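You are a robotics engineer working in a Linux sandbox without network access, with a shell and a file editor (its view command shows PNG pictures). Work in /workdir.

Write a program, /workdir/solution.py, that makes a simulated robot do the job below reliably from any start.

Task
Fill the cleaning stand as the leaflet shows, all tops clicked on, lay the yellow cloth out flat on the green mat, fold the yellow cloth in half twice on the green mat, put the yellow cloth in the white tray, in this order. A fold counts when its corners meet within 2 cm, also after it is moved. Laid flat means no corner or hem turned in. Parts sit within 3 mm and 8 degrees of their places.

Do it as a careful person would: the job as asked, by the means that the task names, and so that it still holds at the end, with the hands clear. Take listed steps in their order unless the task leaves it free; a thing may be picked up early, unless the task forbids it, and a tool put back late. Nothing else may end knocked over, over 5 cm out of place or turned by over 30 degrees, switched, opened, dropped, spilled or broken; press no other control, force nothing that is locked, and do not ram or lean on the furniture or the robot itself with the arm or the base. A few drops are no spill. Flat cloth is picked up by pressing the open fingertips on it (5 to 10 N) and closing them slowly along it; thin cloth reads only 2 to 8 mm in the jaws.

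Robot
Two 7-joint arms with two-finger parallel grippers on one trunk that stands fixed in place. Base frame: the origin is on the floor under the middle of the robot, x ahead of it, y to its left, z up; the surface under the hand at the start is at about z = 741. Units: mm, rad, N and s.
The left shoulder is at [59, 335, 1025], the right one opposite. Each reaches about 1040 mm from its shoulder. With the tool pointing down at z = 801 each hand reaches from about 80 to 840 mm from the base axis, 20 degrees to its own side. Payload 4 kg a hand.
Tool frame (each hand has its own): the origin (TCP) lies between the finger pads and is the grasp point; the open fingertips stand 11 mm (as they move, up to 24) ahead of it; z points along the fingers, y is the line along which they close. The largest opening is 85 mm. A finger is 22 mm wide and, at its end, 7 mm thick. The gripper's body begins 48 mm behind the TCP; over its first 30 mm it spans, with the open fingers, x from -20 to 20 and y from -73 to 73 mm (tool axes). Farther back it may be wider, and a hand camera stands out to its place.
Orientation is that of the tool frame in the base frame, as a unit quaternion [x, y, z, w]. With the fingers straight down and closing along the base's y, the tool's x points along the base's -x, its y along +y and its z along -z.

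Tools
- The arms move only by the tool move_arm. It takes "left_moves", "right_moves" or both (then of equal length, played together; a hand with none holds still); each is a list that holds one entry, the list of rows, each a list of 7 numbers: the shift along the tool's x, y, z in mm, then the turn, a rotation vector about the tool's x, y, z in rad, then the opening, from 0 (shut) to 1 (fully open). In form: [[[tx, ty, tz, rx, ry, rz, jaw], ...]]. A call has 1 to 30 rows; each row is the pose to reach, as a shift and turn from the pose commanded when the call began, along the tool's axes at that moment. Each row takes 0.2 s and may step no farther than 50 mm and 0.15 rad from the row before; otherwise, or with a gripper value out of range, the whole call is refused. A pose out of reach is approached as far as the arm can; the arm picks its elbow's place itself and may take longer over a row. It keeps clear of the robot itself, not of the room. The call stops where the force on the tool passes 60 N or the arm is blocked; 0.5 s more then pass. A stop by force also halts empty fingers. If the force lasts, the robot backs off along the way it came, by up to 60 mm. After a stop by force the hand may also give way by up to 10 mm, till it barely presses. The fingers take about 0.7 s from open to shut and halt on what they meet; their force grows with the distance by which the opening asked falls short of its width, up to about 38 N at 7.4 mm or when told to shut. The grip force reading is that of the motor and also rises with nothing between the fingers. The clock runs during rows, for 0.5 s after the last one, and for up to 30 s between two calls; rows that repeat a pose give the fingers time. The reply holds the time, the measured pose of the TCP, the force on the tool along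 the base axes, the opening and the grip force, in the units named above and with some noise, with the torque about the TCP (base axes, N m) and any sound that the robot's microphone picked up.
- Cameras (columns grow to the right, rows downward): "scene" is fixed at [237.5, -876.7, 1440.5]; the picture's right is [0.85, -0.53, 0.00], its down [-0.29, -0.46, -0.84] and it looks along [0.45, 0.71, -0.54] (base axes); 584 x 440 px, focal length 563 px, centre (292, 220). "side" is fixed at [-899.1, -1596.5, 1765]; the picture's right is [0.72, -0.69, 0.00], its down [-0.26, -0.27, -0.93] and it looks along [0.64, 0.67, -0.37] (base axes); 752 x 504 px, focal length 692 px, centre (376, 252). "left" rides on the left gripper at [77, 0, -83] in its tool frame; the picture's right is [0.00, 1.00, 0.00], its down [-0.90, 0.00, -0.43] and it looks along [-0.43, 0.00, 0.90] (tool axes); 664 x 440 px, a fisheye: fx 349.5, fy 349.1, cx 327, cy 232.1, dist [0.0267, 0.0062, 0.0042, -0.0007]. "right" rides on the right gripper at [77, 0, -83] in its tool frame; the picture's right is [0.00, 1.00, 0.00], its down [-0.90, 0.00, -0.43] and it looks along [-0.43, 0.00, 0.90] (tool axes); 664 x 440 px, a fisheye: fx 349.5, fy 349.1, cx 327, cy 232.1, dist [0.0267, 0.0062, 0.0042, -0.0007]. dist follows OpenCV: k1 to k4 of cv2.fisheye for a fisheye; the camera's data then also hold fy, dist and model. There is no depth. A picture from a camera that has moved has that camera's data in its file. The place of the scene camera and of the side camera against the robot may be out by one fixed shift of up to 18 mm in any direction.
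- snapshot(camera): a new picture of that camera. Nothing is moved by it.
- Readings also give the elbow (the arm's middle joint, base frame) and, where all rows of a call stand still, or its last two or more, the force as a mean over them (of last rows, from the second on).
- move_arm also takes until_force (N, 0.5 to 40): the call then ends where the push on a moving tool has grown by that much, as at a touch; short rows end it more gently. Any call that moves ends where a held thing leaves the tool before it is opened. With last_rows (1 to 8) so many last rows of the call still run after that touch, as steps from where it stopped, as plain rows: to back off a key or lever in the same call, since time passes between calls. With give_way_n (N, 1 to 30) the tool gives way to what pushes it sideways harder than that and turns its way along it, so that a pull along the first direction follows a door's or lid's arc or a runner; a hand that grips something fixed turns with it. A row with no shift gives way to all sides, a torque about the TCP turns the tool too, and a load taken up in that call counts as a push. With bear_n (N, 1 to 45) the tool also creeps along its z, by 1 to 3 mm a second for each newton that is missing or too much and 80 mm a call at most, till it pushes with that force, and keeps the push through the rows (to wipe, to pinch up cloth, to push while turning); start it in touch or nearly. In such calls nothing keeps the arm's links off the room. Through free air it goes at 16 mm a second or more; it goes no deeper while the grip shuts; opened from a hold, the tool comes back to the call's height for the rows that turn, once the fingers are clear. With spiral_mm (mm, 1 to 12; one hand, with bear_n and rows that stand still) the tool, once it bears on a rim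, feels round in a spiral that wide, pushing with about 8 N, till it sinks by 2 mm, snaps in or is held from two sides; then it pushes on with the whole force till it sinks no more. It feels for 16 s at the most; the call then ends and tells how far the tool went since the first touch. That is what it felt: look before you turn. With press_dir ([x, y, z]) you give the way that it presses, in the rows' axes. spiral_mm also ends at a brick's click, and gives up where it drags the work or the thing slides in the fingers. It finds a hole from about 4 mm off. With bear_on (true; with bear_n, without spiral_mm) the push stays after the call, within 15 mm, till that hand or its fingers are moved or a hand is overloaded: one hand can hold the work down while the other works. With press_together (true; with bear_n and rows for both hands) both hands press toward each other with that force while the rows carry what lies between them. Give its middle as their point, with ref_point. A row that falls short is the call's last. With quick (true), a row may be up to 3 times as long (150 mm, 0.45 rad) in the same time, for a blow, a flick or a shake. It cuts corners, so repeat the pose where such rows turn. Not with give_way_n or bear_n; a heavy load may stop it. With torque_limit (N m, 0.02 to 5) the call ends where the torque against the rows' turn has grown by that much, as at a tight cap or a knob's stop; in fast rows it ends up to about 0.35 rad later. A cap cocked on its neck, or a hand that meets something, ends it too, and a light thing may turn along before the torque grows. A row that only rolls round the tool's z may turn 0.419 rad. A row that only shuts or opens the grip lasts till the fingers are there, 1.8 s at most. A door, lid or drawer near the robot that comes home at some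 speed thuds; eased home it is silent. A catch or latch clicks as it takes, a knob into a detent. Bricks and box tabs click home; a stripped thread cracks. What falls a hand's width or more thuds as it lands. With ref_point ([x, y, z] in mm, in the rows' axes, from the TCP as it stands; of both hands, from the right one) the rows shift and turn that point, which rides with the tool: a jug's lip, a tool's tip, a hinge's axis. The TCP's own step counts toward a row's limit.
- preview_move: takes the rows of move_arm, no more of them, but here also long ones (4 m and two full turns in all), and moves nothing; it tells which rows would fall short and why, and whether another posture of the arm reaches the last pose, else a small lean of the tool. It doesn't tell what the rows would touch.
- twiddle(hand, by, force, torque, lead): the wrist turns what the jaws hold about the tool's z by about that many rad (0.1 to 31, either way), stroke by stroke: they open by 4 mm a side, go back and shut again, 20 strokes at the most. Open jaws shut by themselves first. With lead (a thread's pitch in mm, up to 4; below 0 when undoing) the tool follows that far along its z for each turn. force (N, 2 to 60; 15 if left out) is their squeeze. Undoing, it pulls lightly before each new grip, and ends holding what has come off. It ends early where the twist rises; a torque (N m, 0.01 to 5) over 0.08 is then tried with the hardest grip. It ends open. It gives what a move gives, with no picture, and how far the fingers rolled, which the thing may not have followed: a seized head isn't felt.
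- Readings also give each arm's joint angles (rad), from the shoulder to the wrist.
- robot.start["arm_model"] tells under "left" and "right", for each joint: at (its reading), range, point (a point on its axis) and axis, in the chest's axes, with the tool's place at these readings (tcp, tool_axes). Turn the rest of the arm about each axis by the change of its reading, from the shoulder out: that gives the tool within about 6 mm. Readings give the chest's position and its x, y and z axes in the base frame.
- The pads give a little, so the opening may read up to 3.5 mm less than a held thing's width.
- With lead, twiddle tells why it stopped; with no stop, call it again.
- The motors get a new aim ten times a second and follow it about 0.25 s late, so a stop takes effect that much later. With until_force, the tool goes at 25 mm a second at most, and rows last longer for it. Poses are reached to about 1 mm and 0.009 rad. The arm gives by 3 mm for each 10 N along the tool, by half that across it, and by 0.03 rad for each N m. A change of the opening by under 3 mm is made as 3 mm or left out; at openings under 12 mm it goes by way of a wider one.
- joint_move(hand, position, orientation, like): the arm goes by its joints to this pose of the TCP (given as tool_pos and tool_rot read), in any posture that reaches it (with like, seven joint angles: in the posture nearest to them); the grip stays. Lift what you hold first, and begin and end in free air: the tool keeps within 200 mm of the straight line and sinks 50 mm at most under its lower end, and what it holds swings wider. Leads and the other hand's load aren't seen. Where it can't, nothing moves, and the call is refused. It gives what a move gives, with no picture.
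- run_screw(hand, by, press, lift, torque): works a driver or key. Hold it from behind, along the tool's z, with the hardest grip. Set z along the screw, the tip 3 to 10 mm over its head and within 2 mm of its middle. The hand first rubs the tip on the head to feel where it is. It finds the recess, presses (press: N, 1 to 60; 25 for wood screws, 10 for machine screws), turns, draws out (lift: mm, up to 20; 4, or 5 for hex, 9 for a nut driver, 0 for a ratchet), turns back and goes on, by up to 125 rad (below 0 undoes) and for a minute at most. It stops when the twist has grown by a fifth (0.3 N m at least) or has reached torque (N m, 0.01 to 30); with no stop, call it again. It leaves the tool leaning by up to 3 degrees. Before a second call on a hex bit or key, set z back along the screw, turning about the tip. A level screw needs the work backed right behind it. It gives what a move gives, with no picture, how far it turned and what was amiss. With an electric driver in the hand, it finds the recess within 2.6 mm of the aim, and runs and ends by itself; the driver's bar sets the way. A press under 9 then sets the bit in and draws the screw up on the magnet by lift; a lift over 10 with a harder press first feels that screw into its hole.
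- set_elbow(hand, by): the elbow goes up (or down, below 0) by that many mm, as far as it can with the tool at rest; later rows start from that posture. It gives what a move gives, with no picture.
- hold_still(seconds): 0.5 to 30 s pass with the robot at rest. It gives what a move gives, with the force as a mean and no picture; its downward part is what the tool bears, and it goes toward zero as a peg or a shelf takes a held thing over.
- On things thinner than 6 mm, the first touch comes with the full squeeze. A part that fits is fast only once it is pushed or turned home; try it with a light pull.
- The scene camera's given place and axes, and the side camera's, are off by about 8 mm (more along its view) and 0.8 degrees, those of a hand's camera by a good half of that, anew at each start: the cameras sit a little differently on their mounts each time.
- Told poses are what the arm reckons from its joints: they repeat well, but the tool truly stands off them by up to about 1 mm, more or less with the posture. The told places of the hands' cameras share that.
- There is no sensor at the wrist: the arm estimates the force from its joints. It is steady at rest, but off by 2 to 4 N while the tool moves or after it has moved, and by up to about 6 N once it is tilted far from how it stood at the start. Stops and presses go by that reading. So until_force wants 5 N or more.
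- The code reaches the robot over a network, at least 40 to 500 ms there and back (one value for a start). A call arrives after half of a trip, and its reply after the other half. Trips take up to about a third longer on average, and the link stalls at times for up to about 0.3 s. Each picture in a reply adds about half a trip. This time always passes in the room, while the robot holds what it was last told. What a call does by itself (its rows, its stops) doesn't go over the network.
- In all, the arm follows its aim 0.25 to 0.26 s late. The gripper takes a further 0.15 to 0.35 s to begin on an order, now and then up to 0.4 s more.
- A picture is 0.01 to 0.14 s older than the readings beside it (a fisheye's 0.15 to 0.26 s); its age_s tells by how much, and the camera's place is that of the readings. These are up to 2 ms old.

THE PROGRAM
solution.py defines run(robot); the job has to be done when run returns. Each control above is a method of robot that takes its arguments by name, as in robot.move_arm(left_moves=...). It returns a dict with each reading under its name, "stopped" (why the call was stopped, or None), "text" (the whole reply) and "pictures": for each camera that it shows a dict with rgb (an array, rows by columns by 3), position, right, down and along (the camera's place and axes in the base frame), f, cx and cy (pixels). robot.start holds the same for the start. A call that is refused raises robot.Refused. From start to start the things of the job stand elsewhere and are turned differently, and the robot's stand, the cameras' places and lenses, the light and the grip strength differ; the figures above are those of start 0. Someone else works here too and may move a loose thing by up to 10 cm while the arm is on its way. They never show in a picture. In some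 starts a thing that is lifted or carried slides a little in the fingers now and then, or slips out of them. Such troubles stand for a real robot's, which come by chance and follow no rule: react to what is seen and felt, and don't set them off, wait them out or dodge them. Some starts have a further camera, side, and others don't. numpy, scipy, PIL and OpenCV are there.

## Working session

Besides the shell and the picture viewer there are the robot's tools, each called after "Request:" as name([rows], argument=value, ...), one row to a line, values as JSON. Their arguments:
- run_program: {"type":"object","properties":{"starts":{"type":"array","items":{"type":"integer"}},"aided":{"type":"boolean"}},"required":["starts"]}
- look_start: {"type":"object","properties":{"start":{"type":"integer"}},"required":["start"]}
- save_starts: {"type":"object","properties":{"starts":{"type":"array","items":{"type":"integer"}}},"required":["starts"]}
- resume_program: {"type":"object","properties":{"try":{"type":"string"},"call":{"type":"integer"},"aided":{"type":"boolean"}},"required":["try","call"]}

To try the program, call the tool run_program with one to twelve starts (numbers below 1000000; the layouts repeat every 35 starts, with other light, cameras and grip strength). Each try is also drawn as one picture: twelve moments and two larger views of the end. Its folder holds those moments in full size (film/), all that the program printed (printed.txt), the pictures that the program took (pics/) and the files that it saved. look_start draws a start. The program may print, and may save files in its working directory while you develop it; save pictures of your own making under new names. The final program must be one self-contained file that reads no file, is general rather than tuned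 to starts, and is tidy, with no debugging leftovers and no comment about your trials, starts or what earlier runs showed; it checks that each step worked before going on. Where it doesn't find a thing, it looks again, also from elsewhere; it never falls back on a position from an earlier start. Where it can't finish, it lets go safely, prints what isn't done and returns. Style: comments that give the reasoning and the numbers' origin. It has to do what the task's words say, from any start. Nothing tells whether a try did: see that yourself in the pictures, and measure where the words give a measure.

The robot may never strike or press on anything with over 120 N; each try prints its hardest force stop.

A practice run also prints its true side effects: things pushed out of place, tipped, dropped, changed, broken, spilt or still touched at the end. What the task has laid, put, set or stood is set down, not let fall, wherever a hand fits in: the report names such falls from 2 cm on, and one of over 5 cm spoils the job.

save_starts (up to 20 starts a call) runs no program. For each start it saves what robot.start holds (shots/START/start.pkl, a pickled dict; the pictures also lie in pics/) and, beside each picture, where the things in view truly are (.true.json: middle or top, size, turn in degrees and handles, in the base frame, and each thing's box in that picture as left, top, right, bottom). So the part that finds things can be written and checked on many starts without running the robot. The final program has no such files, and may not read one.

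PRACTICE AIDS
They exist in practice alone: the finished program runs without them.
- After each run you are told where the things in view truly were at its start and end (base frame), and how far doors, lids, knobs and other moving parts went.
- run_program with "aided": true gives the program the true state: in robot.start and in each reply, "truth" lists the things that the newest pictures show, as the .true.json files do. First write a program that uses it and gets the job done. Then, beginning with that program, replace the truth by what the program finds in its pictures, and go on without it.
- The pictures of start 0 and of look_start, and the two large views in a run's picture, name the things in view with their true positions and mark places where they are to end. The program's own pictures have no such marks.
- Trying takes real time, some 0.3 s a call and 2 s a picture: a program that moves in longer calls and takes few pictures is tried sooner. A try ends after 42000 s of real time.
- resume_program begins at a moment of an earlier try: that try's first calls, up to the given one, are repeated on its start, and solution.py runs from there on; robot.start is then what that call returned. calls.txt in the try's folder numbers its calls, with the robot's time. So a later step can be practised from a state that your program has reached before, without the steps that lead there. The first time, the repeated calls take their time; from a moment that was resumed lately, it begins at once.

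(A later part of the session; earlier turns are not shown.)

```bash
cd /workdir && cat dev/src/20_arm.py
```

```text
# ---------------------------------------------------------------- arms

class Arm:
    """Kinematics of one arm, from robot.start["arm_model"]."""

    def __init__(self, start, hand):
        model = start["arm_model"][hand]
        origin, axes = np.array(start["chest position"]), np.array(start["chest axes"])
        self.zero = np.array(model["at"])
        self.limits = np.array(model["range"])
        self.points = origin + np.array(model["point"]) @ axes
        self.axes = unit(np.array(model["axis"]) @ axes)
        self.tcp = origin + np.array(model["tcp"]) @ axes
        self.tool = Rotation.from_matrix((np.array(model["tool_axes"]) @ axes).T).as_matrix()
        self.shoulder, elbow, wrist = self.points[[1, 3, 5]]
        self.span = norm(elbow - self.shoulder) + norm(wrist - elbow)
        self.hand_length = norm(self.tcp - wrist)

    def forward(self, joints):
        """TCP, tool axes, and a point on and the direction of every joint's axis."""
        rot, shift, points, axes = np.eye(3), np.zeros(3), [], []
        for point, axis, angle in zip(self.points, self.axes, joints - self.zero):
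            points.append(rot @ point + shift)
            axes.append(rot @ axis)
            step = turn(axis * angle)
            shift, rot = shift + rot @ (point - step @ point), rot @ step
        return rot @ self.tcp + shift, rot @ self.tool, np.array(points), np.array(axes)

    def follow(self, joints, pos, rot, elbow_y=None, rounds=3):
        """Joint angles at a nearby pose, by least joint motion as the robot picks them;
        with elbow_y, the one posture that has the elbow at that y."""
        for _ in range(rounds):
            tcp, tool, points, axes = self.forward(joints)
            jacobian = np.vstack([np.cross(axes, tcp - points).T / 1000, axes.T])
            error = np.r_[(pos - tcp) / 1000, cv2.Rodrigues(rot @ tool.T)[0].ravel()]
            if elbow_y is not None:
                sway = np.cross(axes, points[3] - points)[:, 1] * (np.arange(7) < 3) / 1000
                jacobian = np.vstack([jacobian, sway])
                error = np.r_[error, np.clip(elbow_y - points[3, 1], -20, 20) / 1000]
            damped = jacobian @ jacobian.T + 1e-5 * np.eye(len(error))
            step = jacobian.T @ np.linalg.solve(damped, error)
            joints = joints + step * min(1.0, 0.5 / max(np.abs(step).max(), 1e-9))
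        return joints

    def posture(self, pos, rot, elbow_y):
        """Joint angles for any pose, elbow up: followed from a plain posture with the fingers down."""
        joints = np.array([0.0, 0.6, 0.0, 1.3, 0.0, 1.24, 0.0])
        plain = self.forward(joints)[:2]
        for share in np.linspace(0, 1, 20):
            joints = self.follow(joints, *self.between(plain, (pos, rot), share), elbow_y)
        return joints

    def give(self, joints, force):
        """How far a force on the TCP bends the arm. These joint stiffnesses (N mm per rad)
        match the stated 3 mm for 10 N, and show that it bends outward as well as up."""
        tcp, _, points, axes = self.forward(joints)
        levers = np.cross(axes, tcp - points)
        return levers.T @ (levers @ force / np.repeat([1.8e6, 5e5], [4, 3]))

    def wrist(self, pos, rot):
        return pos - self.hand_length * rot[:, 2]

    def spare_reach(self, pos, rot):
        """How much farther from the shoulder the wrist could be."""
        return self.span - norm(self.wrist(pos, rot) - self.shoulder)

    def within_reach(self, pos, rot):
        """The position, drawn in toward the shoulder at the same height if it is too far."""
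        pos = np.array(pos, float)
        for _ in range(4):
            pos += heading(self.outward(self.wrist(pos, rot))) * min(self.spare_reach(pos, rot) - 20, 0)
        return pos

    def outward(self, pos):
        return bearing(pos - self.shoulder)

    def between(self, start, end, share):
        """The pose that share of the way from one pose to another. The wrist's stop lies
        where the camera faces the shoulder, so the yaw always goes round the other way."""
        numbers = []
        for pos, rot in (start, end):
            yaw, lean = yaw_and_lean(rot)
            numbers.append(np.r_[pos, self.outward(pos) + wrap(yaw - self.outward(pos)), lean])
        mixed = numbers[0] + share * (numbers[1] - numbers[0])
        return mixed[:3], tool_rot(mixed[3], mixed[4:])


class Rig:
    """The robot, moved by poses in the base frame."""

    def __init__(self, robot):
        self.robot = robot
        self.state = robot.start
        self.arms = {hand: Arm(robot.start, hand) for hand in HANDS}
        self.jaws = {hand: FULL_OPENING for hand in HANDS}
        self.mounts = {hand: np.zeros(7) for hand in HANDS}
        self.wall_y = 400.0  # beside the left elbow; on the safe side until the mat is found

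    def pos(self, hand):
        return np.array(self.state[hand + "_tool_pos"], float)

    def rot(self, hand):
        return Rotation.from_quat(self.state[hand + "_tool_rot"]).as_matrix()

    def pose(self, hand):
        return self.pos(hand), self.rot(hand)

    def joints(self, hand):
        return np.array(self.state[hand + "_joint angles"], float)

    def opening(self, hand):
        return self.state[hand + "_opening"]

    def force(self, hand):
        return np.array(self.state[hand + "_contact_force"], float)

    def look(self, hand):
        picture = self.robot.snapshot(camera=hand)["pictures"][hand]
        return View(picture, hand, self.pose(hand), self.opening(hand), self.mounts[hand])

    def steps(self, routes, stride):
        """Cut routes (hand: list of poses, played together) into rows of at most
        `stride` mm and 0.13 rad, which leaves room under the limit of 0.15 rad."""
        rows = {hand: [] for hand in routes}
        here = {hand: self.pose(hand) for hand in routes}
        for leg in zip(*routes.values()):
            count = 1
            for hand, goal in zip(routes, leg):
                probe = [self.arms[hand].between(here[hand], goal, s)[1] for s in np.linspace(0, 1, 5)]
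                angle = 4 * max(norm(rotvec_of(a.T @ b)) for a, b in zip(probe, probe[1:]))
                count = max(count, int(np.ceil(max(norm(goal[0] - here[hand][0]) / stride, angle / 0.13))))
            for hand, goal in zip(routes, leg):
                rows[hand] += [self.arms[hand].between(here[hand], goal, (k + 1) / count) for k in range(count)]
                here[hand] = goal
        return rows

    def send(self, rows, **options):
        """One move_arm call; rows are (shift, turn, opening in mm) in the tool's axes."""
        moves = {hand + "_moves": [[[*map(float, shift), *map(float, spin), float(np.clip(jaw / FULL_OPENING, 0, 1))]
                                    for shift, spin, jaw in own]] for hand, own in rows.items()}
        try:
            self.state = self.robot.move_arm(**moves, **options)
        except self.robot.Refused as refusal:
            raise Trouble(f"a move was refused: {refusal}") from None
        for hand, own in rows.items():
            self.jaws[hand] = own[-1][2]
        return self.state["stopped"]

    def play(self, routes, stride=45.0, jaw=None, **options):
        """Run routes; returns why the robot stopped early, or None. Two resting rows end
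        them, because pictures lag the readings and the arm takes that long to settle."""
        poses = {hand: own + own[-1:] * 2 for hand, own in self.steps(routes, stride).items()}
        if not self.spares_wall(poses.get("left", [])):
            raise Trouble("the left elbow would come too near the wall")
        while any(poses.values()):
            rows = {}
            for hand, own in poses.items():
                pos, rot = self.pose(hand)
                opening = self.jaws[hand] if jaw is None else jaw
                rows[hand] = [((p - pos) @ rot, rotvec_of(rot.T @ r), opening) for p, r in own[:30]]
            # A rotation vector flips over at half a turn, so a call ends before that.
            count = min(next((k for k, row in enumerate(own) if norm(row[1]) > 2.9), len(own))
                        for own in rows.values())
            stopped = self.send({hand: own[:max(count, 1)] for hand, own in rows.items()}, **options)
            if stopped:
                return stopped
            poses = {hand: own[max(count, 1):] for hand, own in poses.items()}
        return None

    def travel(self, routes, within=3.0, **options):
        """Run routes through free air, and make sure that the hands arrive."""
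        for _ in range(3):
            if stopped := self.play(routes, **options):
                raise Trouble(stopped)
            routes = {hand: own[-1:] for hand, own in routes.items()}
            miss = max(norm(self.pos(hand) - own[0][0]) for hand, own in routes.items())
            if miss < within:
                return
        if miss > max(within, 3):
            raise Trouble(f"a hand stays {miss:.0f} mm short of its aim")

    def go(self, hand, pos, rot=None, **options):
        self.travel({hand: [(np.asarray(pos, float), self.rot(hand) if rot is None else rot)]}, **options)

    def feel(self, hand, pos, rot=None, force=6.0, stride=4.0):
        """Move slowly until the push has grown by `force`; tells whether it did."""
        goal = (np.asarray(pos, float), self.rot(hand) if rot is None else rot)
        return bool(self.play({hand: [goal]}, stride, until_force=force))

    def fingers(self, hands, openings, **options):
        """Stand still and step the fingers through openings (mm), one a row."""
        still = np.zeros(3)
        return self.send({hand: [(still, still, jaw) for jaw in openings] for hand in hands}, **options)

    def sound_posture(self, hand, pos, rot):
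        """Joint angles with the elbow between shoulder and wrist, and well off the wall."""
        arm = self.arms[hand]
        midway = (arm.shoulder[1] + arm.wrist(pos, rot)[1]) / 2
        return arm.posture(pos, rot, np.clip(self.wall_y - 250, midway - 130, midway - 20))

    def can_work_at(self, hand, pos, rot):
        """Whether a pose is in reach, off the joints' stops, and with the wrist not so
        straight that small moves would swing the arm about."""
        arm = self.arms[hand]
        if arm.spare_reach(pos, rot) < 10 or abs(wrap(yaw_and_lean(rot)[0] - arm.outward(pos))) > 2.6:
            return False
        joints = self.sound_posture(hand, pos, rot)
        inside = (joints > arm.limits[:, 0] + 0.2) & (joints < arm.limits[:, 1] - [0.2, 0.2, 0.2, 0.15, 0.5, 0.08, 0.2])
        return inside.all() and joints[5] > 0.35 and norm(arm.forward(joints)[0] - pos) < 2

    def swing_to(self, hand, pos, rot):
        """Go by the joints, high in the air, into a sound posture; rows let the elbow drift."""
        like = self.sound_posture(hand, self.arms[hand].within_reach(pos, rot), rot)
        pos, rot = self.arms[hand].forward(like)[:2]
        try:
            self.state = self.robot.joint_move(hand=hand, position=pos.tolist(), like=like.tolist(),
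                                               orientation=Rotation.from_matrix(rot).as_quat().tolist())
        except self.robot.Refused as refusal:
            raise Trouble(f"a move was refused: {refusal}") from None
        if self.state["stopped"]:
            raise Trouble(self.state["stopped"])
        self.fingers([hand], [self.jaws[hand]])  # time to settle

    def look_at(self, hand, target, distance, rot):
        """A picture with the target that far away, in the part clear of the fingers."""
        self.jaws[hand] = FULL_OPENING
        self.swing_to(hand, target - rot @ (distance * unit([-0.2, 0, 1]) + HAND_CAMERA), rot)
        return self.look(hand)

    def spares_wall(self, poses):
        """Whether the left elbow would stay off the wall through these rows."""
        arm, joints = self.arms["left"], self.joints("left")
        limit = max(self.wall_y - 95, arm.forward(joints)[2][3, 1] + 5)  # the elbow's shell is 65 mm thick
        for pos, rot in poses:
            joints = arm.follow(joints, pos, rot)
            if arm.forward(joints)[2][3, 1] > limit:
                return False
        return True
```

```bash
cd /workdir && cat dev/src/60_fitter.py dev/src/90_main.py dev/e3.py dev/logwrap.py dev/build.sh
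```

```text
# ---------------------------------------------------------------- filling the stand

# A quarter turn of a part between two grips is split unevenly: leaning by 35 degrees with
# the camera underneath, or by 55 with it on top, the hand stays 25 mm off the bench.
TIPPING = (np.radians(55), np.radians(-35))
FINGER_GAPS = (7.0, 3.5)  # on each side of a part while the fingers pass it: usual, and in a tight spot
HIGH = 210.0  # a height of the TCP from which the arm can swing freely over the filled stand


class Fitter:
    """Fills the stand with the left hand. A held part is kept in the tool's frame."""

    hand = "left"

    def __init__(self, rig, bench):
        self.rig, self.bench, self.mat = rig, bench, bench.mat
        self.arm = rig.arms[self.hand]
        self.held = None

    def in_hand(self):
        return self.held and self.held.carried(TOOL_FRAME, self.rig.pose(self.hand))

    def rise(self, height):
        """Go straight up until the TCP is at least that high above the bench."""
        pos, rot = self.rig.pose(self.hand)
        heights = [z for z in (self.mat.z + min(height, 160), self.mat.z + height) if z > pos[2] + 5]
        if heights:
            self.rig.travel({self.hand: [(self.arm.within_reach(at_height(pos, z), rot) if z > self.mat.z + 160
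                                          else at_height(pos, z), rot) for z in heights]}, within=8)

    def survey(self, attempt=0):
        """Look at the left half of the bench from several sides, and differently each time."""
        self.rise(HIGH)
        views = []
        for x, y, yaw, pitch in ((-70, 320, -0.3, 0.25), (-50, 290, -1.57, 0.1), (-50, 340, -1.4, -0.35),
                                 (-70, 330, -2.2, -0.15), (-60, 60, -1.2, 0.1), (60, 150, -2.0, -0.2))[:6 if attempt else 4]:
            target = self.mat.to_base([x, y, 0] + 30 * np.sign(attempt) * heading(2.4 * attempt))
            views.append(self.rig.look_at(self.hand, target, 360, pitched(self.mat.yaw + yaw, pitch)))
        self.bench.survey(views)

    def swing_over(self, pos, rot):
        self.rise(HIGH)
        off_wall = self.mat.rot[:, 1] * min(WALL - 130 - self.mat.to_local(pos)[1], 0)
        self.rig.swing_to(self.hand, at_height(pos + off_wall, self.mat.z + HIGH), rot)

    def way_across(self, pos, rot):
        """Up, across and down to a pose, as low as clears everything: less far to fall."""
        start, cloud, opening = self.rig.pose(self.hand), self.bench.cloud(), self.rig.opening(self.hand)
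        shares = np.linspace(0, 1, 12 + int(norm(pos - start[0]) / 20))
        for z in max(start[0][2], pos[2]) + np.arange(0, 170, 10):
            ends = (at_height(start[0], z), start[1]), (at_height(pos, z), rot)
            # No height helps against the wall, so the need is no more than the wall leaves.
            if all(self.bench.clearance(pose, opening, cloud, self.held)
                   >= min(10, self.bench.clearance(pose, opening, cloud[:0]))
                   and not (self.held and self.held.carried(TOOL_FRAME, pose).lowest() < self.mat.z + 10)
                   for pose in (self.arm.between(*ends, share) for share in shares)):
                break
        way = [self.arm.between(*ends, share) for share in np.linspace(0, 1, 6)[1:-1]]
        way = [(p + self.mat.rot[:, 1] * min(self.bench.wall_gap((p, r), opening) - 25, 0), r) for p, r in way]
        # The arm cuts corners unless it pauses at them.
        return [ends[0], ends[0], *way, ends[1], ends[1], (pos, rot)]

    def cross(self, pos, rot):
        route = {self.hand: self.way_across(pos, rot)}
        if not self.rig.spares_wall(self.rig.steps(route, 45.0)[self.hand], margin=25):
            self.swing_over(pos, rot)
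            route = {self.hand: self.way_across(pos, rot)}
        self.rig.travel(route)

    def grip_pose(self, part, yaw, pitch, roll):
        shape = part.shape
        rot = turn(part.axis * roll) @ pitched(yaw, pitch)
        tipping = pitch in TIPPING
        if tipping:  # less deep, so that the pads' corners clear the bench after the turn too
            reach = shape.grip + 3
            tips = part.at(reach if rot[:, 2] @ part.axis < 0 else shape.height - reach)
        else:
            tips = part.at(shape.grip) if part.upright else part.at(shape.grip + 6) + 8 * rot[:, 2]
        lowest = tips[2] - 11 * abs(rot[2, 0]) - (shape.radius + 14) * abs(rot[2, 1])
        way_out = rot[:, 0] / rot[2, 0] if tipping else UP
        tips = tips + way_out * max(self.mat.ground(tips) + 1.5 - lowest, 0)
        return tips - tip_ahead(2 * shape.radius) * rot[:, 2], rot

    def plan_grip(self, part):
        """The handiest grip that has room, as position, rotation and opening; None if there
        is none. One that lets a lying part be stood up is best."""
        if part.lying:
            to_foot = bearing(-part.axis)
            ways = [(to_foot + side * np.pi + skew, pitch, roll,
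                     (0 if pitch in TIPPING else 3 + 3 * abs(pitch)) + 12 * abs(skew) + 20 * abs(roll))
                    for side in (0, 1) for pitch in (TIPPING[side], 0, -0.25, -0.45, 0.3)
                    for skew in (0, -0.3, 0.3) for roll in (0, -0.12, 0.12, -0.22, 0.22)]
        else:
            ways = [(self.mat.yaw - np.pi / 2 + off, pitch, 0, 1.5 * abs(off) + 10 * abs(pitch) * part.upright)
                    for off in np.arange(-0.8, 2.9, 0.2)
                    for pitch in ((0, -0.15, -0.3, -0.42, 0.2) if part.upright else TIPPING)]
        cloud, best = self.bench.cloud(part.shape), (-np.inf, None)
        for yaw, pitch, roll, cost in sorted(ways, key=lambda way: way[3]):
            pos, rot = self.grip_pose(part, yaw, pitch, roll)
            for gap in FINGER_GAPS:
                # Room is worth a unit of cost for each mm, up to 12 mm outside the fingers.
                if 12 + gap - cost <= best[0]:
                    continue
                opening = 2 * (part.shape.radius + gap)
                room = min(self.bench.clearance((pos + UP * height, rot), opening, cloud) for height in (0, 20, 45))
                worth = min(room, 12, 3 * room - 8) + gap - cost
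                if room > 0 and worth > best[0] and all(self.rig.can_work_at(self.hand, pos + UP * height, rot)
                                                        for height in (0, 100)):
                    best = (worth, (pos, rot, opening))
                    note = (yaw, pitch, roll, room, gap) #DEV
        if best[1]: print('grip plan', np.array(note)) #DEV
        return best[1]

    def close_look(self, shape, pos, rot):
        """Look at a loose part from just above: it may have been moved meanwhile."""
        part, cloud = self.bench.loose[shape], self.bench.cloud()
        pos = at_height(pos, part.cloud()[:, 2].max() + 50)
        while pos[2] < self.mat.z + HIGH and self.bench.clearance((pos, rot), self.rig.opening(self.hand), cloud) < 0:
            pos[2] += 15
        self.cross(pos, rot)
        view = self.rig.look(self.hand)
        seen = self.bench.sight(part, [view], sliding(part))
        if not seen:
            raise Trouble(f"the {shape.name} is no longer where it was")
        self.bench.loose[shape] = right_way_round(seen, view)
        return self.bench.loose[shape]

    def approach(self, shape):
        """Bring the hand over a loose part; returns the pose in which to grip it."""
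        for _ in range(3):
            part = self.bench.loose[shape]
            if not (grip := self.plan_grip(part)):
                break
            pos, rot, self.rig.jaws[self.hand] = grip
            self.swing_over(pos, rot)
            if shape in CAPS and part.lying and rot[2, 0] < -0.5:  # the camera would see neither end
                yaw = yaw_and_lean(rot)[0]
                self.close_look(shape, pos + 25 * heading(yaw), tool_rot(yaw))
            seen = self.close_look(shape, pos, rot)
            if seen.axis @ part.axis > 0.98:
                return pos + seen.at(shape.grip + 6) - part.at(shape.grip + 6), rot
        raise Trouble(f"there is no way to grip the {shape.name}")

    def pick(self, shape):
        rig, hand, width = self.rig, self.hand, 2 * shape.radius
        pos, rot = self.approach(shape)
        rig.go(hand, at_height(pos, rig.pos(hand)[2] - 15), rot)
        if rig.feel(hand, pos, rot, force=8, stride=5):
            print('touched at', rig.pos(hand) - pos, rig.force(hand)) #DEV
            if rig.pos(hand)[2] > pos[2] + 3:
                raise Trouble(f"the hand met something on its way to the {shape.name}")
            rig.go(hand, rig.pos(hand) + UP, rot)
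        rig.fingers([hand], [width + 4, width + 1, 0, 0])
        print('closed', rig.opening(hand)) #DEV
        if abs(rig.opening(hand) - (width - 1)) > 3.5:
            raise Trouble(f"the fingers did not close on the {shape.name}")
        # Closing centres the part between the pads and lines it up with them.
        local = self.bench.loose.pop(shape).carried(rig.pose(hand), TOOL_FRAME)
        self.held = Part(shape, local.foot * [1, 0, 1], unit(local.axis * [1, 0, 1]))

    def slide_in_hand(self, view):
        """How far the held part appears to have slid along the pads. From the camera's
        slant, sinking looks the same, so this only tells whether the grip is as planned."""
        shape, part, (x, y, _) = self.held.shape, self.in_hand(), view.tool_rot.T
        freedoms = [np.r_[x, 0, 0, 0]] + [np.r_[0, 0, 0, y * 2 / shape.height]] * (shape not in CAPS)
        seen, _, share = Matcher(shape, [view], [view.own_fingers() & (shape is NOZZLE)]).settle(part, freedoms)
        print('in hand', shape.name, '%.1f foot %.1f' % ((seen.middle - part.middle) @ x, (seen.foot - part.foot) @ x), '%.1f deg share %.2f' % (np.degrees(swing(part.axis, seen.axis) @ y), share), ERR(part)) #DEV
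        return (seen.foot - part.foot) @ x if share > 0.4 else np.inf

    def check_hold(self):
        if self.rig.opening(self.hand) < 3:
            name, self.held = self.held.shape.name, None
            raise Trouble(f"the {name} slipped out of the fingers")

    def upright_pitch(self):
        """The tool's pitch at which the held part stands upright."""
        return np.arctan2(self.held.axis[0], -self.held.axis[2])

    def let_go(self):
        self.held = None
        opening = self.rig.opening(self.hand)
        self.rig.fingers([self.hand], [opening + 4, opening + 14])

    def set_down(self):
        """Put the held part on the mat: upright if this grip allows it, else lying so that
        the next grip will."""
        rig, hand, shape = self.rig, self.hand, self.held.shape
        spot = self.bench.free_spot(rig.pos(hand))
        pitch = self.upright_pitch()
        if not TIPPING[1] - 0.15 < pitch < TIPPING[0] + 0.15:
            pitch -= np.sign(pitch) * (np.pi / 2 - shape.rest_pitch)
        # The hand leans across the arm, where it needs no extra reach.
        rot = pitched(self.arm.outward(spot) - np.pi / 2, np.clip(pitch, TIPPING[1] - 0.15, TIPPING[0] + 0.1))
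        part = self.held.carried(TOOL_FRAME, (np.zeros(3), rot))
        pos = spot - at_height(part.middle, part.lowest())
        self.cross(pos + 12 * UP, rot)
        self.check_hold()
        rig.feel(hand, pos - 10 * UP, rot, stride=2)
        print('set down at', rig.pos(hand) - pos) #DEV
        part = self.in_hand()
        self.bench.loose[shape] = (Part(shape, part.foot) if part.upright else part).resting_on(self.mat.z)
        self.let_go()
        self.rise(HIGH)

    def look_into_stand(self, body):
        """Views of a body's place from both sides, past its neighbours."""
        stand, views = self.bench.stand, []
        along = heading(stand.yaw)
        self.rig.jaws[self.hand] = FULL_OPENING
        self.swing_over(stand.hole(body), tool_rot(stand.yaw))
        for side in (-1, 1):
            # Tilting the hand toward the stand as well would cost reach on the far side.
            place = at_height(stand.hole(body) + 55 * side * np.cross(UP, along) + 10 * along, self.mat.z + 165)
            self.rig.go(self.hand, self.arm.within_reach(place, tool_rot(stand.yaw)), within=20)
            views.append(self.rig.look(self.hand))
        return views

    def push_home(self, home, rot, forces):
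        """Press toward `home` harder and harder until there is a click. The arm is a spring,
        so aiming past that pose sets the force; each stroke ends by easing off again."""
        rig, hand = self.rig, self.hand
        for force in forces:
            deep = home - self.arm.give(rig.joints(hand), force * UP)
            stopped = rig.play({hand: [(deep, rot)] * 3 + [(home + 0.5 * UP, rot)]}, stride=2.0)
            print('press', force, rig.pos(hand) - home, rig.force(hand), rig.state.get('heard'), (stopped or '')[:70]) #DEV
            if any(word in str(rig.state.get("heard")) for word in ("snap", "click")):
                return True
            if stopped:
                break
        return False

    def push_from_above(self, shape, foot):
        """For a top too tight for the pads' friction: the fingertips press on a cap's lid,
        or on the nozzle's cone where that is 11 mm thick."""
        opening, height = (11, 17) if shape is NOZZLE else (0, shape.height)
        rot, home = tool_rot(self.bench.stand.yaw), foot + UP * (height + tip_ahead(opening))
        self.rig.go(self.hand, home + 16 * UP, rot, within=1)
        self.rig.fingers([self.hand], [opening])
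        self.rig.feel(self.hand, home - 3 * UP, rot, stride=3)
        clicked = self.push_home(home, rot, (40, 53))
        self.let_go()
        return clicked

    def fit(self, place):
        """Put the held part into its hole, or onto its body, which stands at `place`."""
        rig, hand, bench, shape = self.rig, self.hand, self.bench, self.held.shape
        body, height, tight = TOPS.get(shape, (shape, shape.height - HOLE_DEPTH, 0.0))
        entry = UP * (body.height - height)
        # The fingers close across the stand, and the camera looks from its narrow end.
        rot = pitched(bench.stand.yaw, self.upright_pitch())
        to_tcp = -rot @ self.held.foot
        beside = -45 * np.cross(UP, heading(bench.stand.yaw))
        self.cross(bench.seat(shape).foot + entry + 15 * UP + to_tcp + beside, rot)
        self.check_hold()
        view = rig.look(hand)
        if abs(self.slide_in_hand(view)) > 3:
            raise Trouble(f"the {shape.name} has slid in the fingers")
        if shape in TOPS:
            seen = bench.sight(bench.seat(body), [view], np.eye(6)[:2], bench.stand.top[2], self.in_hand())
            if not seen or norm((seen.foot - place)[:2]) > 6:
                raise Trouble(f"the {body.name} is no longer where it was")
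        else:
            place = bench.find_hole(body, view, self.in_hand())
        home = at_height(place, bench.seat(shape).foot[2]) + to_tcp
        rig.travel({hand: [(home + entry + 15 * UP, rot)] * 2 + [(home + entry + 7 * UP, rot)]}, within=0.6)
        rig.look(hand); print('above', ERR(self.in_hand()), TRUE(shape), TRUE(body), place) #DEV
        rig.feel(hand, home - 6 * UP, rot, stride=3)
        print('touch', rig.pos(hand) - home, rig.state.get('heard')) #DEV
        self.check_hold()
        if rig.pos(hand)[2] > home[2] + tight + 3.5:
            raise Trouble(f"the {shape.name} caught on its way in")
        clicked = shape not in TOPS or self.push_home(home, rot, (27, 38))
        self.let_go()
        bench.fitted.append(shape)
        if not clicked and not self.push_from_above(shape, home - to_tcp):
            self.unclicked.add(shape)
        self.rise(HIGH)
        rig.look(hand); print('placed', TRUE(shape), TRUE(body)) #DEV

    def put_in_place(self, shape):
        """One go at a part: fit it if it stands, else bring it a step nearer to standing."""
        bench = self.bench
        if shape not in bench.loose:
            raise Trouble(f"the {shape.name} is not in view")
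        part, place = bench.loose[shape], None
        if not self.plan_grip(part):  # hemmed in, so its nearest neighbour has to make way
            others = [other for other in bench.loose.values() if other is not part and self.plan_grip(other)]
            self.pick(min(others, key=lambda other: norm(other.middle - part.middle), default=part).shape)
            self.set_down()
            return
        if shape in TOPS and part.upright:
            place = bench.find_body(TOPS[shape][0], self.look_into_stand(TOPS[shape][0]))
        self.pick(shape)
        if abs(self.upright_pitch()) < 0.5:
            self.fit(place)
        else:
            self.set_down()

    def recover(self, attempt):
        """Put down whatever is held, get clear, and look at everything again."""
        if self.held and self.rig.opening(self.hand) > 3:
            self.rise(min(self.rig.pos(self.hand)[2] - self.mat.z + 40, HIGH))
            self.set_down()
        self.held = None
        if self.rig.jaws[self.hand] == 0:
            self.let_go()
        self.survey(attempt)

    def fill(self):
        self.unclicked = set()
        self.survey()
        for shape in BODIES + list(TOPS):
            for attempt in range(6):
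                try:
                    print('=====', shape.name, attempt, self.rig.state['time_s']) #DEV
                    self.put_in_place(shape)
                except Trouble as trouble:
                    print('TROUBLE', trouble) #DEV
                    self.recover(attempt + 1)
                if shape in self.bench.fitted:
                    break


# ---------------------------------------------------------------- the whole job

def park(rig, hand):
    rig.jaws[hand] = FULL_OPENING
    rig.swing_to(hand, [440, 260, 1030] if hand == "left" else [440, -400, 1030], tool_rot(0))


def find_mat(rig):
    """Find the mat, and calibrate both hand cameras on it from several sides."""
    bench_z = 741.0  # as given; the fit finds the true height
    park(rig, "right")
    mat = rough_mat([rig.look_at("left", np.array([600, 0, bench_z]), 420, pitched(-0.6, 0.3))], bench_z)
    views = []
    for hand, side in (("left", 1), ("right", -1)):
        for distance, yaw, lean in ((370, -2.2, 0.2), (290, -1.2, 0.35), (390, 0, 0.1), (250, 0, 0.4), (330, 1.2, 0.1)):
            target = mat.centre + [-40, 50 * side, 0]
            out = rig.arms[hand].outward(target)
            views.append(rig.look_at(hand, target, distance, tool_rot(out + side * yaw, lean * heading(out))))
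            mat = rough_mat(views, bench_z) if len(views) > 2 else mat
        park(rig, hand)
    mat, rig.mounts = calibrate(views, mat)
    rig.wall_y = min(mat.to_base([x, WALL, 0])[1] for x in (-450, -150))
    # The left hand does the fine work: close views of one edge pin its camera down at that range.
    edge = mat.to_base([-mat.half, 0, 0])
    for yaw in (2.0, 0.0, -2.0):
        rig.swing_to("left", edge + 170 * UP, tool_rot(rig.arms["left"].outward(edge) + yaw))
        rig.go("left", edge + 65 * UP)
        views.append(rig.look("left"))
        rig.go("left", edge + 170 * UP, within=10)
    mat, rig.mounts = calibrate(views, mat)
    print('mat', mat.centre, np.degrees(mat.yaw), mat.half * 2, *[m * [1, 1, 1, 57, 57, 57, 100] for m in rig.mounts.values()], np.median(abs(calibrate.fit.fun))); SAVE(mat, rig.mounts) #DEV
    return mat

def main(robot):
    rig=Rig(robot); mat=find_mat(rig); bench=Bench(mat); f=Fitter(rig,bench); f.fill(); f.survey(); print('done',[s.name for s in bench.fitted])

# ---- dev logging wrapper
import pickle as _pk, time as _tm, traceback as _tb
class _Log:
    def __init__(s,robot):
        s._r=robot; s.start=robot.start; s.Refused=robot.Refused; s.log=[('start',{},s._strip(robot.start))]; s.truth={}; s._tr(robot.start)
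    def _tr(s,r):
        t=r.get('truth')
        if t:
            for x in (t['things'] if isinstance(t,dict) else t): s.truth[x['name']]=x
    def _strip(s,r):
        r=dict(r); r['pictures']={c:{k:v for k,v in p.items() if k!='rgb'} for c,p in (r.get('pictures') or {}).items()}; return r
    def __getattr__(s,n):
        f=getattr(s._r,n)
        def call(**kw):
            t=_tm.time()
            try: r=f(**kw)
            except s.Refused as e:
                s.log.append((n,kw,{'refused':str(e)})); raise
            q=s._strip(r); q['real']=_tm.time()-t; s.log.append((n,kw,q)); s._tr(r); return r
        return call
_print=print
_L=[None]
def print(*a):
    with open('debug.txt','a') as f: _print('[%d|p%d]'%(len(_L[0].log)-1,sum(x[0]=='snapshot' for x in _L[0].log)) if _L[0] else '',*a,file=f)
    _last[:]=a
_last=[]
np.set_printoptions(precision=2,suppress=True,linewidth=200)
def run(robot):
    L=_Log(robot); _L[0]=L; t=_tm.time()
    try: main(L)
    except Exception: print(_tb.format_exc()); _print(_tb.format_exc()[-400:])
    finally:
        _pk.dump(L.log,open('log.pkl','wb')); _print('real %.0f s;'%(_tm.time()-t),' '.join(map(str,_last))[:200])
_N=dict(zip([SPRAY,BULB,GLUE,TUBE,BRUSH,SPRAY_CAP,NOZZLE,DROPPER_CAP,SWAB_CAP],['screen spray bottle','dust blower bulb','glue remover bottle','swab tube','lens brush','spray cap','blower nozzle','dropper cap','swab cap']))
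def TRUE(shape):
    t=_L[0].truth.get(_N[shape]); return t and (t['centre'],t['tilt'])
def ERR(p):
    t=_L[0].truth.get(_N[p.shape] if isinstance(p,Part) else 'cleaning stand')
    if not t: return ''
    if isinstance(p,Part): return 'ERR %s tilt %.0f/%d'%(np.round(p.middle-t['centre'],1),np.degrees(np.arccos(np.clip(p.axis[2],-1,1))),t['tilt'])
    return 'ERR %s yaw %.1f'%(np.round(p.top-UP*15-t['centre'],1),np.degrees(wrap(p.yaw-np.radians(t['yaw']))))
def SAVE(mat,mo):
    _pk.dump((np.r_[mat.centre,mat.yaw,2*mat.half],mo),open('cal.pkl','wb')); print('true mat',_L[0].truth.get('green mat'))
def BAD(p):
    t=_L[0].truth.get(_N[p.shape])
    if not t: return False
    ax=UP if t['tilt']<45 else heading(np.radians(t['yaw'])) if t['tilt']<135 else -UP
    return norm(p.middle-t['centre'])>4.5 or p.axis@ax<0.9
#!/bin/bash
# usage: build.sh [experiment.py]  (no arg: final)
cd /workdir
if [ -z "$1" ]; then cat dev/src/*.py | grep -v '#DEV' > solution.py
else cat dev/src/*.py | sed 's/^def run(robot)/def final_run(robot)/' > solution.py; cat dev/logwrap.py "$@" >> solution.py; fi
cat dev/src/*.py > dev/sol.py
python3 -m py_compile solution.py
```

```bash
cd /workdir && cat dev/src/30_mat.py dev/src/40_partmodel.py dev/src/45_partsight.py
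```

```text
# ---------------------------------------------------------------- mat and camera calibration

MAT_THICKNESS = 2.0
# The workplace, from the middle of the mat in the mat's axes: the bench's front and left
# edges, the wall beside it (found by touch), and the nearest that the leaflet stands.
BENCH_FRONT, BENCH_LEFT, WALL, LEAFLET = -244.0, 528.0, 551.0, 210.0


class Mat:
    """The green mat. Its axes (x away from the robot, y to the left) are the bench's."""

    def __init__(self, x, y, z, yaw, side):
        self.centre = np.array([x, y, z])
        self.z, self.bench_z, self.yaw, self.half = z, z - MAT_THICKNESS, yaw, side / 2
        self.rot = turn(UP * yaw)

    def to_base(self, local):
        return self.centre + np.asarray(local, float) @ self.rot.T

    def to_local(self, point):
        return (np.asarray(point, float) - self.centre) @ self.rot

    def ground(self, point):
        return self.z if np.abs(self.to_local(point)[:2]).max() < self.half else self.bench_z


def green(view):
    return view.hued(115, 165, 0.2)


def rough_mat(views, z):
    """The square round the green seen in the views, taking it to lie at height z."""
    points = [view.on_plane(outline(found[0]), z)[:, :2]
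              for view in views if (found := blobs(green(view), 8000))]
    if not points:
        raise Trouble("the green mat is not in view")
    (x, y), size, degrees = cv2.minAreaRect(np.vstack(points).astype(np.float32))
    return Mat(x, y, z, wrap(4 * np.radians(degrees)) / 4, max(size))


def mat_edge_pixels(view, mat, search):
    """Where green meets grey near the mat's expected edges: pixels and edge numbers."""
    along = np.linspace(25 - mat.half, mat.half - 25, 40)  # the corners are rounded
    sides = np.repeat(np.arange(4), len(along))
    out = np.array([heading(side * np.pi / 2) for side in sides])
    edge = out * mat.half + np.cross(UP, out) * np.tile(along, 4)[:, None]
    pixels = view.project(mat.to_base(edge))
    across = unit(view.project(mat.to_base(edge + out)) - pixels)
    offsets = np.arange(-search - 4, search + 4.1, 0.5)
    colours = sample(view.colour, pixels[:, None] + across[:, None] * offsets[:, None])
    greenness = 0.7 * colours[..., 1] - colours[..., 0]
    shift, _ = peak_offsets(-ndimage.gaussian_filter1d(greenness, 2.0, axis=1, order=1), offsets)
    pixels = pixels + across * shift[:, None]
    inner, outer = pixels - 4 * across, pixels + 4 * across
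    clean = (view.inside(pixels, 6) & (sample(green(view).astype(np.float32), inner) > 0.9)
             & (sample(view.saturation, outer) < 0.15) & (sample(view.value, outer) > 0.6))
    return pixels[clean], sides[clean]


def finger_edges(opening):
    """Straight outline edges of the fully open pads, as (start, end, outward) in tool axes:
    each pad's far edge, the inner edge of its tip, and the near edge of its tip."""
    # The pad is 22 mm wide with rounded corners, and ends 11 mm ahead of the TCP.
    far, near, tip, half = -10.4, 8.8, 11.0, opening / 2
    edges = np.array([[[far, half, -15], [far, half, 6], [-1, -1, 0]],
                      [[-7, half, tip], [7, half, tip], [0, -1, 1]],
                      [[near, half + 1, tip], [near, half + 5, tip], [1, 0, 1]]])
    return np.vstack([edges, edges * [1, -1, 1]])


def finger_edge_pixels(views, search):
    """Pixels on each of finger_edges. The fingers stay put in one hand's pictures,
    so the median picture shows them on an even ground."""
    view = views[0]
    image = np.median([v.colour[..., 1] for v in views], axis=0)
    offsets, found = np.arange(-search, search + 0.1, 0.5), []
    for start, end, outward in finger_edges(view.opening):
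        points = np.linspace(start, end, 10)
        pixels = view.project_tool(points)
        across = unit(pixels[-1] - pixels[0])[::-1] * [1, -1]
        across *= np.sign(across @ (view.project_tool(points[5] + outward) - pixels[5]))
        profiles = np.log(0.1 + sample(image, pixels[:, None] + across * offsets[:, None]))
        shift, _ = peak_offsets(ndimage.gaussian_filter1d(profiles, 2.0, axis=1, order=1), offsets)
        found.append(pixels + across * shift[:, None])
    return found


def calibrate(views, mat):
    """Fit the mat and both cameras so that its edges and the fingers agree in all views."""
    numbers = np.r_[mat.centre, mat.yaw, 2 * mat.half, np.zeros(14)]
    # A hand camera sits about 4.5 mm and 0.008 rad off its told place; 1 % for the lens.
    expected = np.tile([4.5] * 3 + [0.008] * 3 + [0.01], 2)
    by_hand = [[view for view in views if view.hand == hand] for hand in HANDS]

    def apply(values):
        mounts = dict(zip(HANDS, values[5:].reshape(2, 7)))
        for view in views:
            view.remount(mounts[view.hand])
        return Mat(*values[:5]), mounts

    def misfit(values, edges, fingers):
        trial, errors = apply(values)[0], []
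        for view, (pixels, sides) in zip(views, edges):
            out = np.column_stack([np.cos(sides * np.pi / 2), np.sin(sides * np.pi / 2)])
            seen, eye = trial.to_local(view.on_plane(pixels, trial.z)), trial.to_local(view.pos)
            # From beyond an edge, the green ends at the foot of the mat's side.
            side_face = np.maximum(out @ eye[:2] - trial.half, 0) * MAT_THICKNESS / eye[2]
            error = np.sum(seen[:, :2] * out, axis=1) - trial.half - side_face
            errors.append(error * view.focal[0] * eye[2] / np.sum((seen - eye) ** 2, axis=1))
        for (view, *_), found in zip(by_hand, fingers):
            for edge, pixels in zip(finger_edges(view.opening), found):
                start, end = view.tool_pos + edge[:2] @ view.tool_rot.T - view.pos
                errors.append(2 * view.focal[0] * view.rays(pixels) @ unit(np.cross(start, end)))
        return np.concatenate(errors + [4 * values[5:] / expected])

    for search, finger_search in ((30, 0), (8, 0), (4, 12), (3, 3)):
        mat = apply(numbers)[0]
        edges = [mat_edge_pixels(view, mat, search) for view in views]
        fingers = [finger_edge_pixels(own, finger_search) for own in by_hand if finger_search]
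        fit = least_squares(misfit, numbers, args=(edges, fingers), loss="soft_l1",
                            x_scale=np.r_[1, 1, 1, 0.003, 1, expected / 4])
        numbers = fit.x
    if len(fit.fun) < 400 or np.median(np.abs(fit.fun)) > 1.0:
        raise Trouble("the mat's edges do not agree between the views")
    calibrate.fit = fit #DEV
    return apply(numbers)


# ---------------------------------------------------------------- the parts and how they look

class Shape:
    """A solid of revolution. The profile runs from the middle of the foot round to the
    middle of the top as (height, radius, paint of the stretch that ends there)."""

    def __init__(self, name, mark, grip, profile, rest_pitch=0.0):
        self.name, self.profile = name, profile
        self.mark_paint, self.mark_height = mark  # what gives it away in a picture
        self.grip = grip  # the fingertips reach down to this height above the foot
        self.rest_pitch = rest_pitch  # how far the axis points up when it lies
        self.height = max(z for z, _, _ in profile)
        self.radius = max(r for _, r, _ in profile)
        self.paints = sorted({paint for _, _, paint in profile if paint})
        self.coarse, self.fine = self.skin(350), self.skin(3000)

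    def skin(self, count):
        """About that many even surface points: places, normals scaled by area, paints."""
        stretches = list(zip(self.profile, self.profile[1:]))
        area = sum(np.pi * (a[1] + b[1]) * np.hypot(b[0] - a[0], b[1] - a[1]) for a, b in stretches)
        pitch, places, normals, paints = np.sqrt(area / count), [], [], []
        for (z0, r0, _), (z1, r1, paint) in stretches:
            length = np.hypot(z1 - z0, r1 - r0)
            rings = int(np.ceil(length / pitch))
            for share in (np.arange(rings) + 0.5) / rings:
                z, r = z0 + share * (z1 - z0), r0 + share * (r1 - r0)
                around = max(6, int(2 * np.pi * r / pitch))
                for k in range(around if paint else 0):
                    out = heading(2 * np.pi * k / around + z)
                    places.append(out * r + UP * z)
                    normals.append((out * (z1 - z0) + UP * (r0 - r1)) * 2 * np.pi * r / around / rings)
                    paints.append(self.paints.index(paint))
        return np.array(places), np.array(normals), np.array(paints)


# Measured in pictures of the calibrated hand camera, to about half a millimetre.
SPRAY = Shape("spray bottle", ("blue", 55), 35, [
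    (0, 0, None), (0, 17, "blue"), (24, 17, "blue"), (50, 17, "white"), (58, 17, "blue"), (64, 15.5, "blue"),
    (66, 9.8, "blue"), (76, 9.8, "white"), (76, 6.2, "white"), (88, 6.2, "white"), (88, 0, "white")])
BULB = Shape("blower bulb", ("red", 46), 35, [
    (0, 0, None), (0, 14, "red"), (23, 14, "red"), (31, 19.3, "red"), (39, 21.8, "red"), (46, 22.5, "red"),
    (54, 21.6, "red"), (62, 18.5, "red"), (68, 14, "red"), (72.5, 8, "red"), (73, 4.2, "red"),
    (81, 4.2, "black"), (81, 0, "black")], rest_pitch=0.19)
GLUE = Shape("glue remover", ("band", 40), 30, [
    (0, 0, None), (0, 12, "white"), (39, 12, "white"), (42, 12, "band"), (47, 12, "white"), (52, 7, "white"),
    (57, 6, "white"), (68, 1.5, "white"), (68, 0, "white")])
TUBE = Shape("swab tube", ("purple", 54), 35, [
    (0, 0, None), (0, 10, "purple"), (24, 10, "purple"), (48, 10, "white"), (60, 10, "purple"),
    (60, 8.3, "purple"), (67, 8.3, "white"), (74, 6, "white"), (74, 0, "white")])
BRUSH = Shape("lens brush", ("brown", 64), 30, [
    (0, 0, None), (0, 8, "teal"), (41, 8, "teal"), (51, 8, None), (51, 6.5, None), (66, 8, "brown"),
    (69, 5, "brown"), (69, 0, "brown")])
SPRAY_CAP = Shape("spray cap", ("blue", 18), 6, [
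    (0, 0, None), (0, 12.4, "blue"), (24, 12.4, "blue"), (26, 11, "blue"), (26, 0, "blue")])
NOZZLE = Shape("blower nozzle", ("black", 10), 3, [
    (0, 0, None), (0, 8, "black"), (14, 8, "black"), (14.5, 6.5, "black"), (26, 2.5, "black"),
    (43, 1.5, "black"), (43, 0, "black")])
DROPPER_CAP = Shape("dropper cap", ("orange", 14), 4, [
    (0, 0, None), (0, 8.5, "orange"), (20, 8.5, "orange"), (21, 7.5, "orange"),
    (21, 0, "orange")])
SWAB_CAP = Shape("swab cap", ("purple", 12), 4, [
    (0, 0, None), (0, 10.5, "purple"), (16.5, 10.5, "purple"), (18, 9.3, "purple"),
    (18, 0, "purple")])

# The leaflet: these go into the holes in this order, from the widest to the narrowest,
# and then the tops go on.
BODIES = [SPRAY, BULB, GLUE, TUBE, BRUSH]
# For each top: its body, the height of its foot on that body once it has clicked, and the
# length of the tight stretch before the click (both by touch).
TOPS = {SPRAY_CAP: (SPRAY, 66.0, 1.3), SWAB_CAP: (TUBE, 60.0, 1.3), DROPPER_CAP: (GLUE, 52.0, 1.5),
        NOZZLE: (BULB, 73.0, 6.5)}
CAPS = (SPRAY_CAP, SWAB_CAP, DROPPER_CAP)


def axes_along(axis):
    """A frame whose z is the given unit vector."""
    x = unit(np.cross([0.1, 0.3, 0.2], axis))
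    return np.column_stack([x, np.cross(axis, x), axis])



class Part:
    """A shape at a place: the middle of its foot, and its axis from foot to top."""

    def __init__(self, shape, foot, axis=UP):
        self.shape, self.foot, self.axis = shape, np.asarray(foot, float), np.asarray(axis, float)
        self.middle = self.at(shape.height / 2)
        self.upright = self.axis[2] > 0.9
        self.lying = abs(self.axis[2]) < 0.5

    def at(self, height):
        return self.foot + height * self.axis

    def cloud(self):
        return self.foot + self.shape.coarse[0] @ axes_along(self.axis).T

    def lowest(self):
        level = norm(self.axis[:2])
        return min(self.at(z)[2] - r * level for z, r, _ in self.shape.profile)

    def moved(self, shift, spin=(0.0, 0.0, 0.0)):
        """Shifted, and turned about its middle."""
        axis = turn(spin) @ self.axis
        return Part(self.shape, self.middle + shift - axis * self.shape.height / 2, axis)

    def carried(self, old, new):
        """Where it is after riding with a tool from one pose to another."""
        rot = new[1] @ old[1].T
        return Part(self.shape, new[0] + rot @ (self.foot - old[0]), rot @ self.axis)

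    def reversed(self):
        return Part(self.shape, self.at(self.shape.height), -self.axis)

    def resting_on(self, z):
        return self.moved(UP * (z - self.lowest()))


# ---------------------------------------------------------------- finding the parts

# Hue (degrees) and saturation after white balance.
HUES = {"grey": (0, 0.0), "mat": (153, 0.32), "blue": (218, 0.5), "red": (3, 0.68), "purple": (265, 0.38),
        "orange": (23, 0.7), "teal": (184, 0.38)}
CHROMA = {paint: saturation * np.exp(1j * np.radians(hue)) for paint, (hue, saturation) in HUES.items()}


def paint_map(view, paint):
    """For each pixel, from -1 (another colour) to 1 (this paint); 0 on a blurred edge."""
    if paint not in view.paint_maps:
        chroma = view.saturation * np.exp(1j * np.radians(view.hue))
        if paint in CHROMA:
            own = np.abs(chroma - CHROMA[paint]) ** 2
            rating = 1.5 * np.min([(np.abs(chroma - other) ** 2 - own) / abs(other - CHROMA[paint]) ** 2
                                   for name, other in CHROMA.items() if name != paint], axis=0)
        elif paint == "band":  # so thin that it only tints its pixels orange
            tint = (chroma / CHROMA["orange"]).real * view.hued(0, 50, 0.03, 0.45)
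            rating = 11 * cv2.morphologyEx(tint.astype(np.float32), cv2.MORPH_TOPHAT, disc(8)) - 1.4
        elif paint in ("black", "brown"):  # dark against surroundings that may lie in shadow
            around = cv2.medianBlur(np.uint8(np.clip(view.value, 0.7, 1.2) * 200), 81) / 200
            rating = np.minimum(6 * (0.58 - view.value / around), 10 * (0.45 - view.saturation))
            rating[view.hued(120, 185, 0.2, 0.15)] = -1  # the mat in deep shadow
            rating = cv2.morphologyEx(rating.astype(np.float32), cv2.MORPH_CLOSE, disc(3))  # highlights
            if paint == "brown":
                warm = view.hued(-15, 50, 0.1, 0.1) & (rating > 0)
                rating = np.where(cv2.blur(warm.astype(np.float32), (9, 9)) > 0.2, rating, -1)
        else:  # white is only a little lighter than the bench, so it merely counts where it lacks
            square = np.ones((61, 61), np.uint8)
            shine = np.clip(cv2.morphologyEx(view.value, cv2.MORPH_TOPHAT, square) - 0.25, -0.03, 0)
            rating = shine + np.minimum(3 * (0.25 - view.saturation), 0)
        view.paint_maps[paint] = np.clip(rating, -1, 3 if paint == "band" else 1).astype(np.float32)
    return view.paint_maps[paint]


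class Matcher:
    """Rates places of one shape by how well its paints agree with some views."""

    def __init__(self, shape, views, unknown, floor=-np.inf):
        """`unknown` masks the pixels of each view that count neither way; whatever lies
        below `floor` is hidden."""
        self.shape, self.views, self.floor = shape, views, floor
        self.known = [(~mask).astype(np.float32) for mask in unknown]
        self.maps = [[cv2.GaussianBlur(paint_map(view, paint) * known, (0, 0), 1.2) for paint in shape.paints]
                     for view, known in zip(views, self.known)]

    def in_sight(self, part, places, view):
        """Which surface points the part itself does not hide."""
        toward = unit((view.pos - part.foot) @ axes_along(part.axis) - places)
        probes = places + toward * np.array([3.0, 6, 10, 15, 22, 30])[:, None, None]
        heights, radii, _ = zip(*self.shape.profile)
        solid = np.interp(probes[..., 2], heights, radii, left=0, right=0) - 0.3
        return ~np.any(np.hypot(probes[..., 0], probes[..., 1]) < solid, axis=0)

    def rate(self, parts, skin, sights=None):
        """For each trial place: pixels that agree less those that don't, and how many
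        pixels of the shape's telling paint ought to be seen."""
        places, normals, paints = skin
        frames = np.array([axes_along(part.axis).T for part in parts])
        points = np.array([part.foot for part in parts])[:, None] + places @ frames
        normals = normals @ frames * (points[..., 2:] > self.floor)
        score, expected = np.zeros(len(parts)), np.zeros(len(parts))
        for k, view in enumerate(self.views):
            toward = view.pos - points
            area = np.maximum(np.sum(normals * toward, -1), 0) * view.focal[0] ** 2 / np.sum(toward ** 2, -1) ** 1.5
            pixels = view.project(points)
            area *= view.inside(pixels) * (True if sights is None else sights[k])
            for index, paint in enumerate(self.shape.paints):
                own = paints == index
                score += np.sum(area[:, own] * sample(self.maps[k][index], pixels[:, own]), axis=1)
                if paint != "white":
                    expected += np.sum(area[:, own] * sample(self.known[k], pixels[:, own]), axis=1)
        return score, expected

    def settle(self, part, freedoms, steps=(2.0, 1.0, 0.4, 0.15)):
        """Climb to the best place nearby. Freedoms are rows of (shift, turn) for 1 mm.
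        Returns the part, a weight to rank it by, and the share of its paint that is there."""
        trials = np.array(list(itertools.product((0, -1, 1), repeat=len(freedoms)))) @ np.array(freedoms)
        for step in steps:
            skin = self.shape.coarse if step > 1 else self.shape.fine
            sights = [self.in_sight(part, skin[0], view) for view in self.views]
            for _ in range(8):
                parts = [part.moved(step * trial[:3], step * trial[3:]) for trial in trials]
                score, expected = self.rate(parts, skin, sights)
                best = int(np.argmax(score))
                part = parts[best]
                if best == 0:
                    break
        hits = (score[best] + expected[best]) / 2
        share = max(hits, 0) / max(expected[best], 30)
        return part, hits * min(share, 1) ** 2, share


def sliding(part):
    """The freedoms of a part that rests on a level surface."""
    return np.diag([1, 1, 1, 0, 0, 2 / part.shape.height])[[0, 1, 5] if part.lying else [0, 1]]


def bench_grid(mat, pitch):
    """Points over the part of the bench where parts can be, as a picture's rows and columns."""
    x, y = np.meshgrid(np.arange(BENCH_FRONT, LEAFLET + 20, pitch), np.arange(-mat.half, BENCH_LEFT + 4, pitch))
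    return mat.to_base(np.dstack([x, y, np.full_like(x, -MAT_THICKNESS)]))


def seen_from_above(views, images, unknown, grid):
    """The mean of what the views show at each grid point; 0 where none sees it."""
    total, count = 0.0, 0.0
    for view, image, mask in zip(views, images, unknown):
        pixels = view.project(grid)
        weight = view.inside(pixels) * sample((~mask).astype(np.float32), pixels)
        total, count = total + weight * sample(image, pixels), count + weight
    return (total / np.maximum(count, min(len(views), 2))).astype(np.float32)


def off_bench(view, mat):
    pixels = np.dstack(np.indices(view.value.shape)[::-1])
    x = mat.to_local(view.on_plane(pixels, mat.z + 10))[..., 0]
    return (x < BENCH_FRONT - 5) | (x > LEAFLET + 30)


def search_part(shape, views, unknown, mat):
    """Look for a loose part anywhere, standing or lying. Returns it, or None, and the weight
    of the match. Which end of a cap is open takes a closer look."""
    if shape is NOZZLE:  # the robot's own foot, seen past the bench's edge, is black too
        unknown = [mask | off_bench(view, mat) for view, mask in zip(views, unknown)]
    matcher = Matcher(shape, views, unknown)
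    marks = [np.maximum(paint_map(view, shape.mark_paint), 0) for view in views]
    ground = bench_grid(mat, 2.0)
    lying = [heading(yaw) * np.cos(shape.rest_pitch) + UP * np.sin(shape.rest_pitch)
             for yaw in np.arange(16) * np.pi / 8]
    found = []
    for axes in ([UP], lying[:8], lying[8:]):
        models = [Part(shape, np.zeros(3), axis).resting_on(0) for axis in axes]
        # Spots where the views agree that the telling paint is at the height it would have.
        grid = ground + UP * models[0].at(shape.mark_height)[2]
        heat = cv2.GaussianBlur(seen_from_above(views, marks, unknown, grid), (0, 0), shape.radius / 2.5)
        peaks = heat * (heat == cv2.dilate(heat, disc(6)))
        spots = ground.reshape(-1, 3)[np.argsort(-peaks, axis=None)[:4]]
        for spot in spots:
            trials = [model.moved(spot - model.at(shape.mark_height)).resting_on(mat.ground(spot)) for model in models]
            if len(trials) == 1:  # a ring of paint shows on the near side only, off the axis
                trials = [trials[0].moved([x, y, 0]) for x, y in itertools.product(range(-15, 16, 3), repeat=2)]
            best = trials[int(np.argmax(matcher.rate(trials, shape.coarse)[0]))]
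            found.append(matcher.settle(best, sliding(best), (4.0, 1.5)))
    found.sort(key=lambda fit: -fit[1])
    part, weight, share = max((matcher.settle(part, sliding(part)) for part, _, _ in found[:4]), key=lambda fit: fit[1])
    print('search', shape.name, 'share %.2f' % share, ERR(part)) #DEV
    return (part.resting_on(mat.ground(part.middle)), weight) if share > 0.4 else (None, 0.0)


def right_way_round(part, view):
    """The part, reversed if it is a cap and the view shows its mouth at the other end."""
    facing = unit(view.pos - part.middle) @ part.axis
    if part.shape not in CAPS or abs(facing) < 0.3:
        return part
    end, frame = part.at(part.shape.height * (facing > 0)), axes_along(part.axis)
    middle, rim = (sample(view.value, view.project(end + ring(radius, 24) @ frame.T))
                   for radius in (2.5, part.shape.radius - 1))
    print('mouth', np.median(middle) / np.percentile(rim, 60), facing, ERR(part), BAD(part)) #DEV
    is_open = np.median(middle) < 0.7 * np.percentile(rim, 60)
    return part.reversed() if is_open == (facing > 0) else part
```

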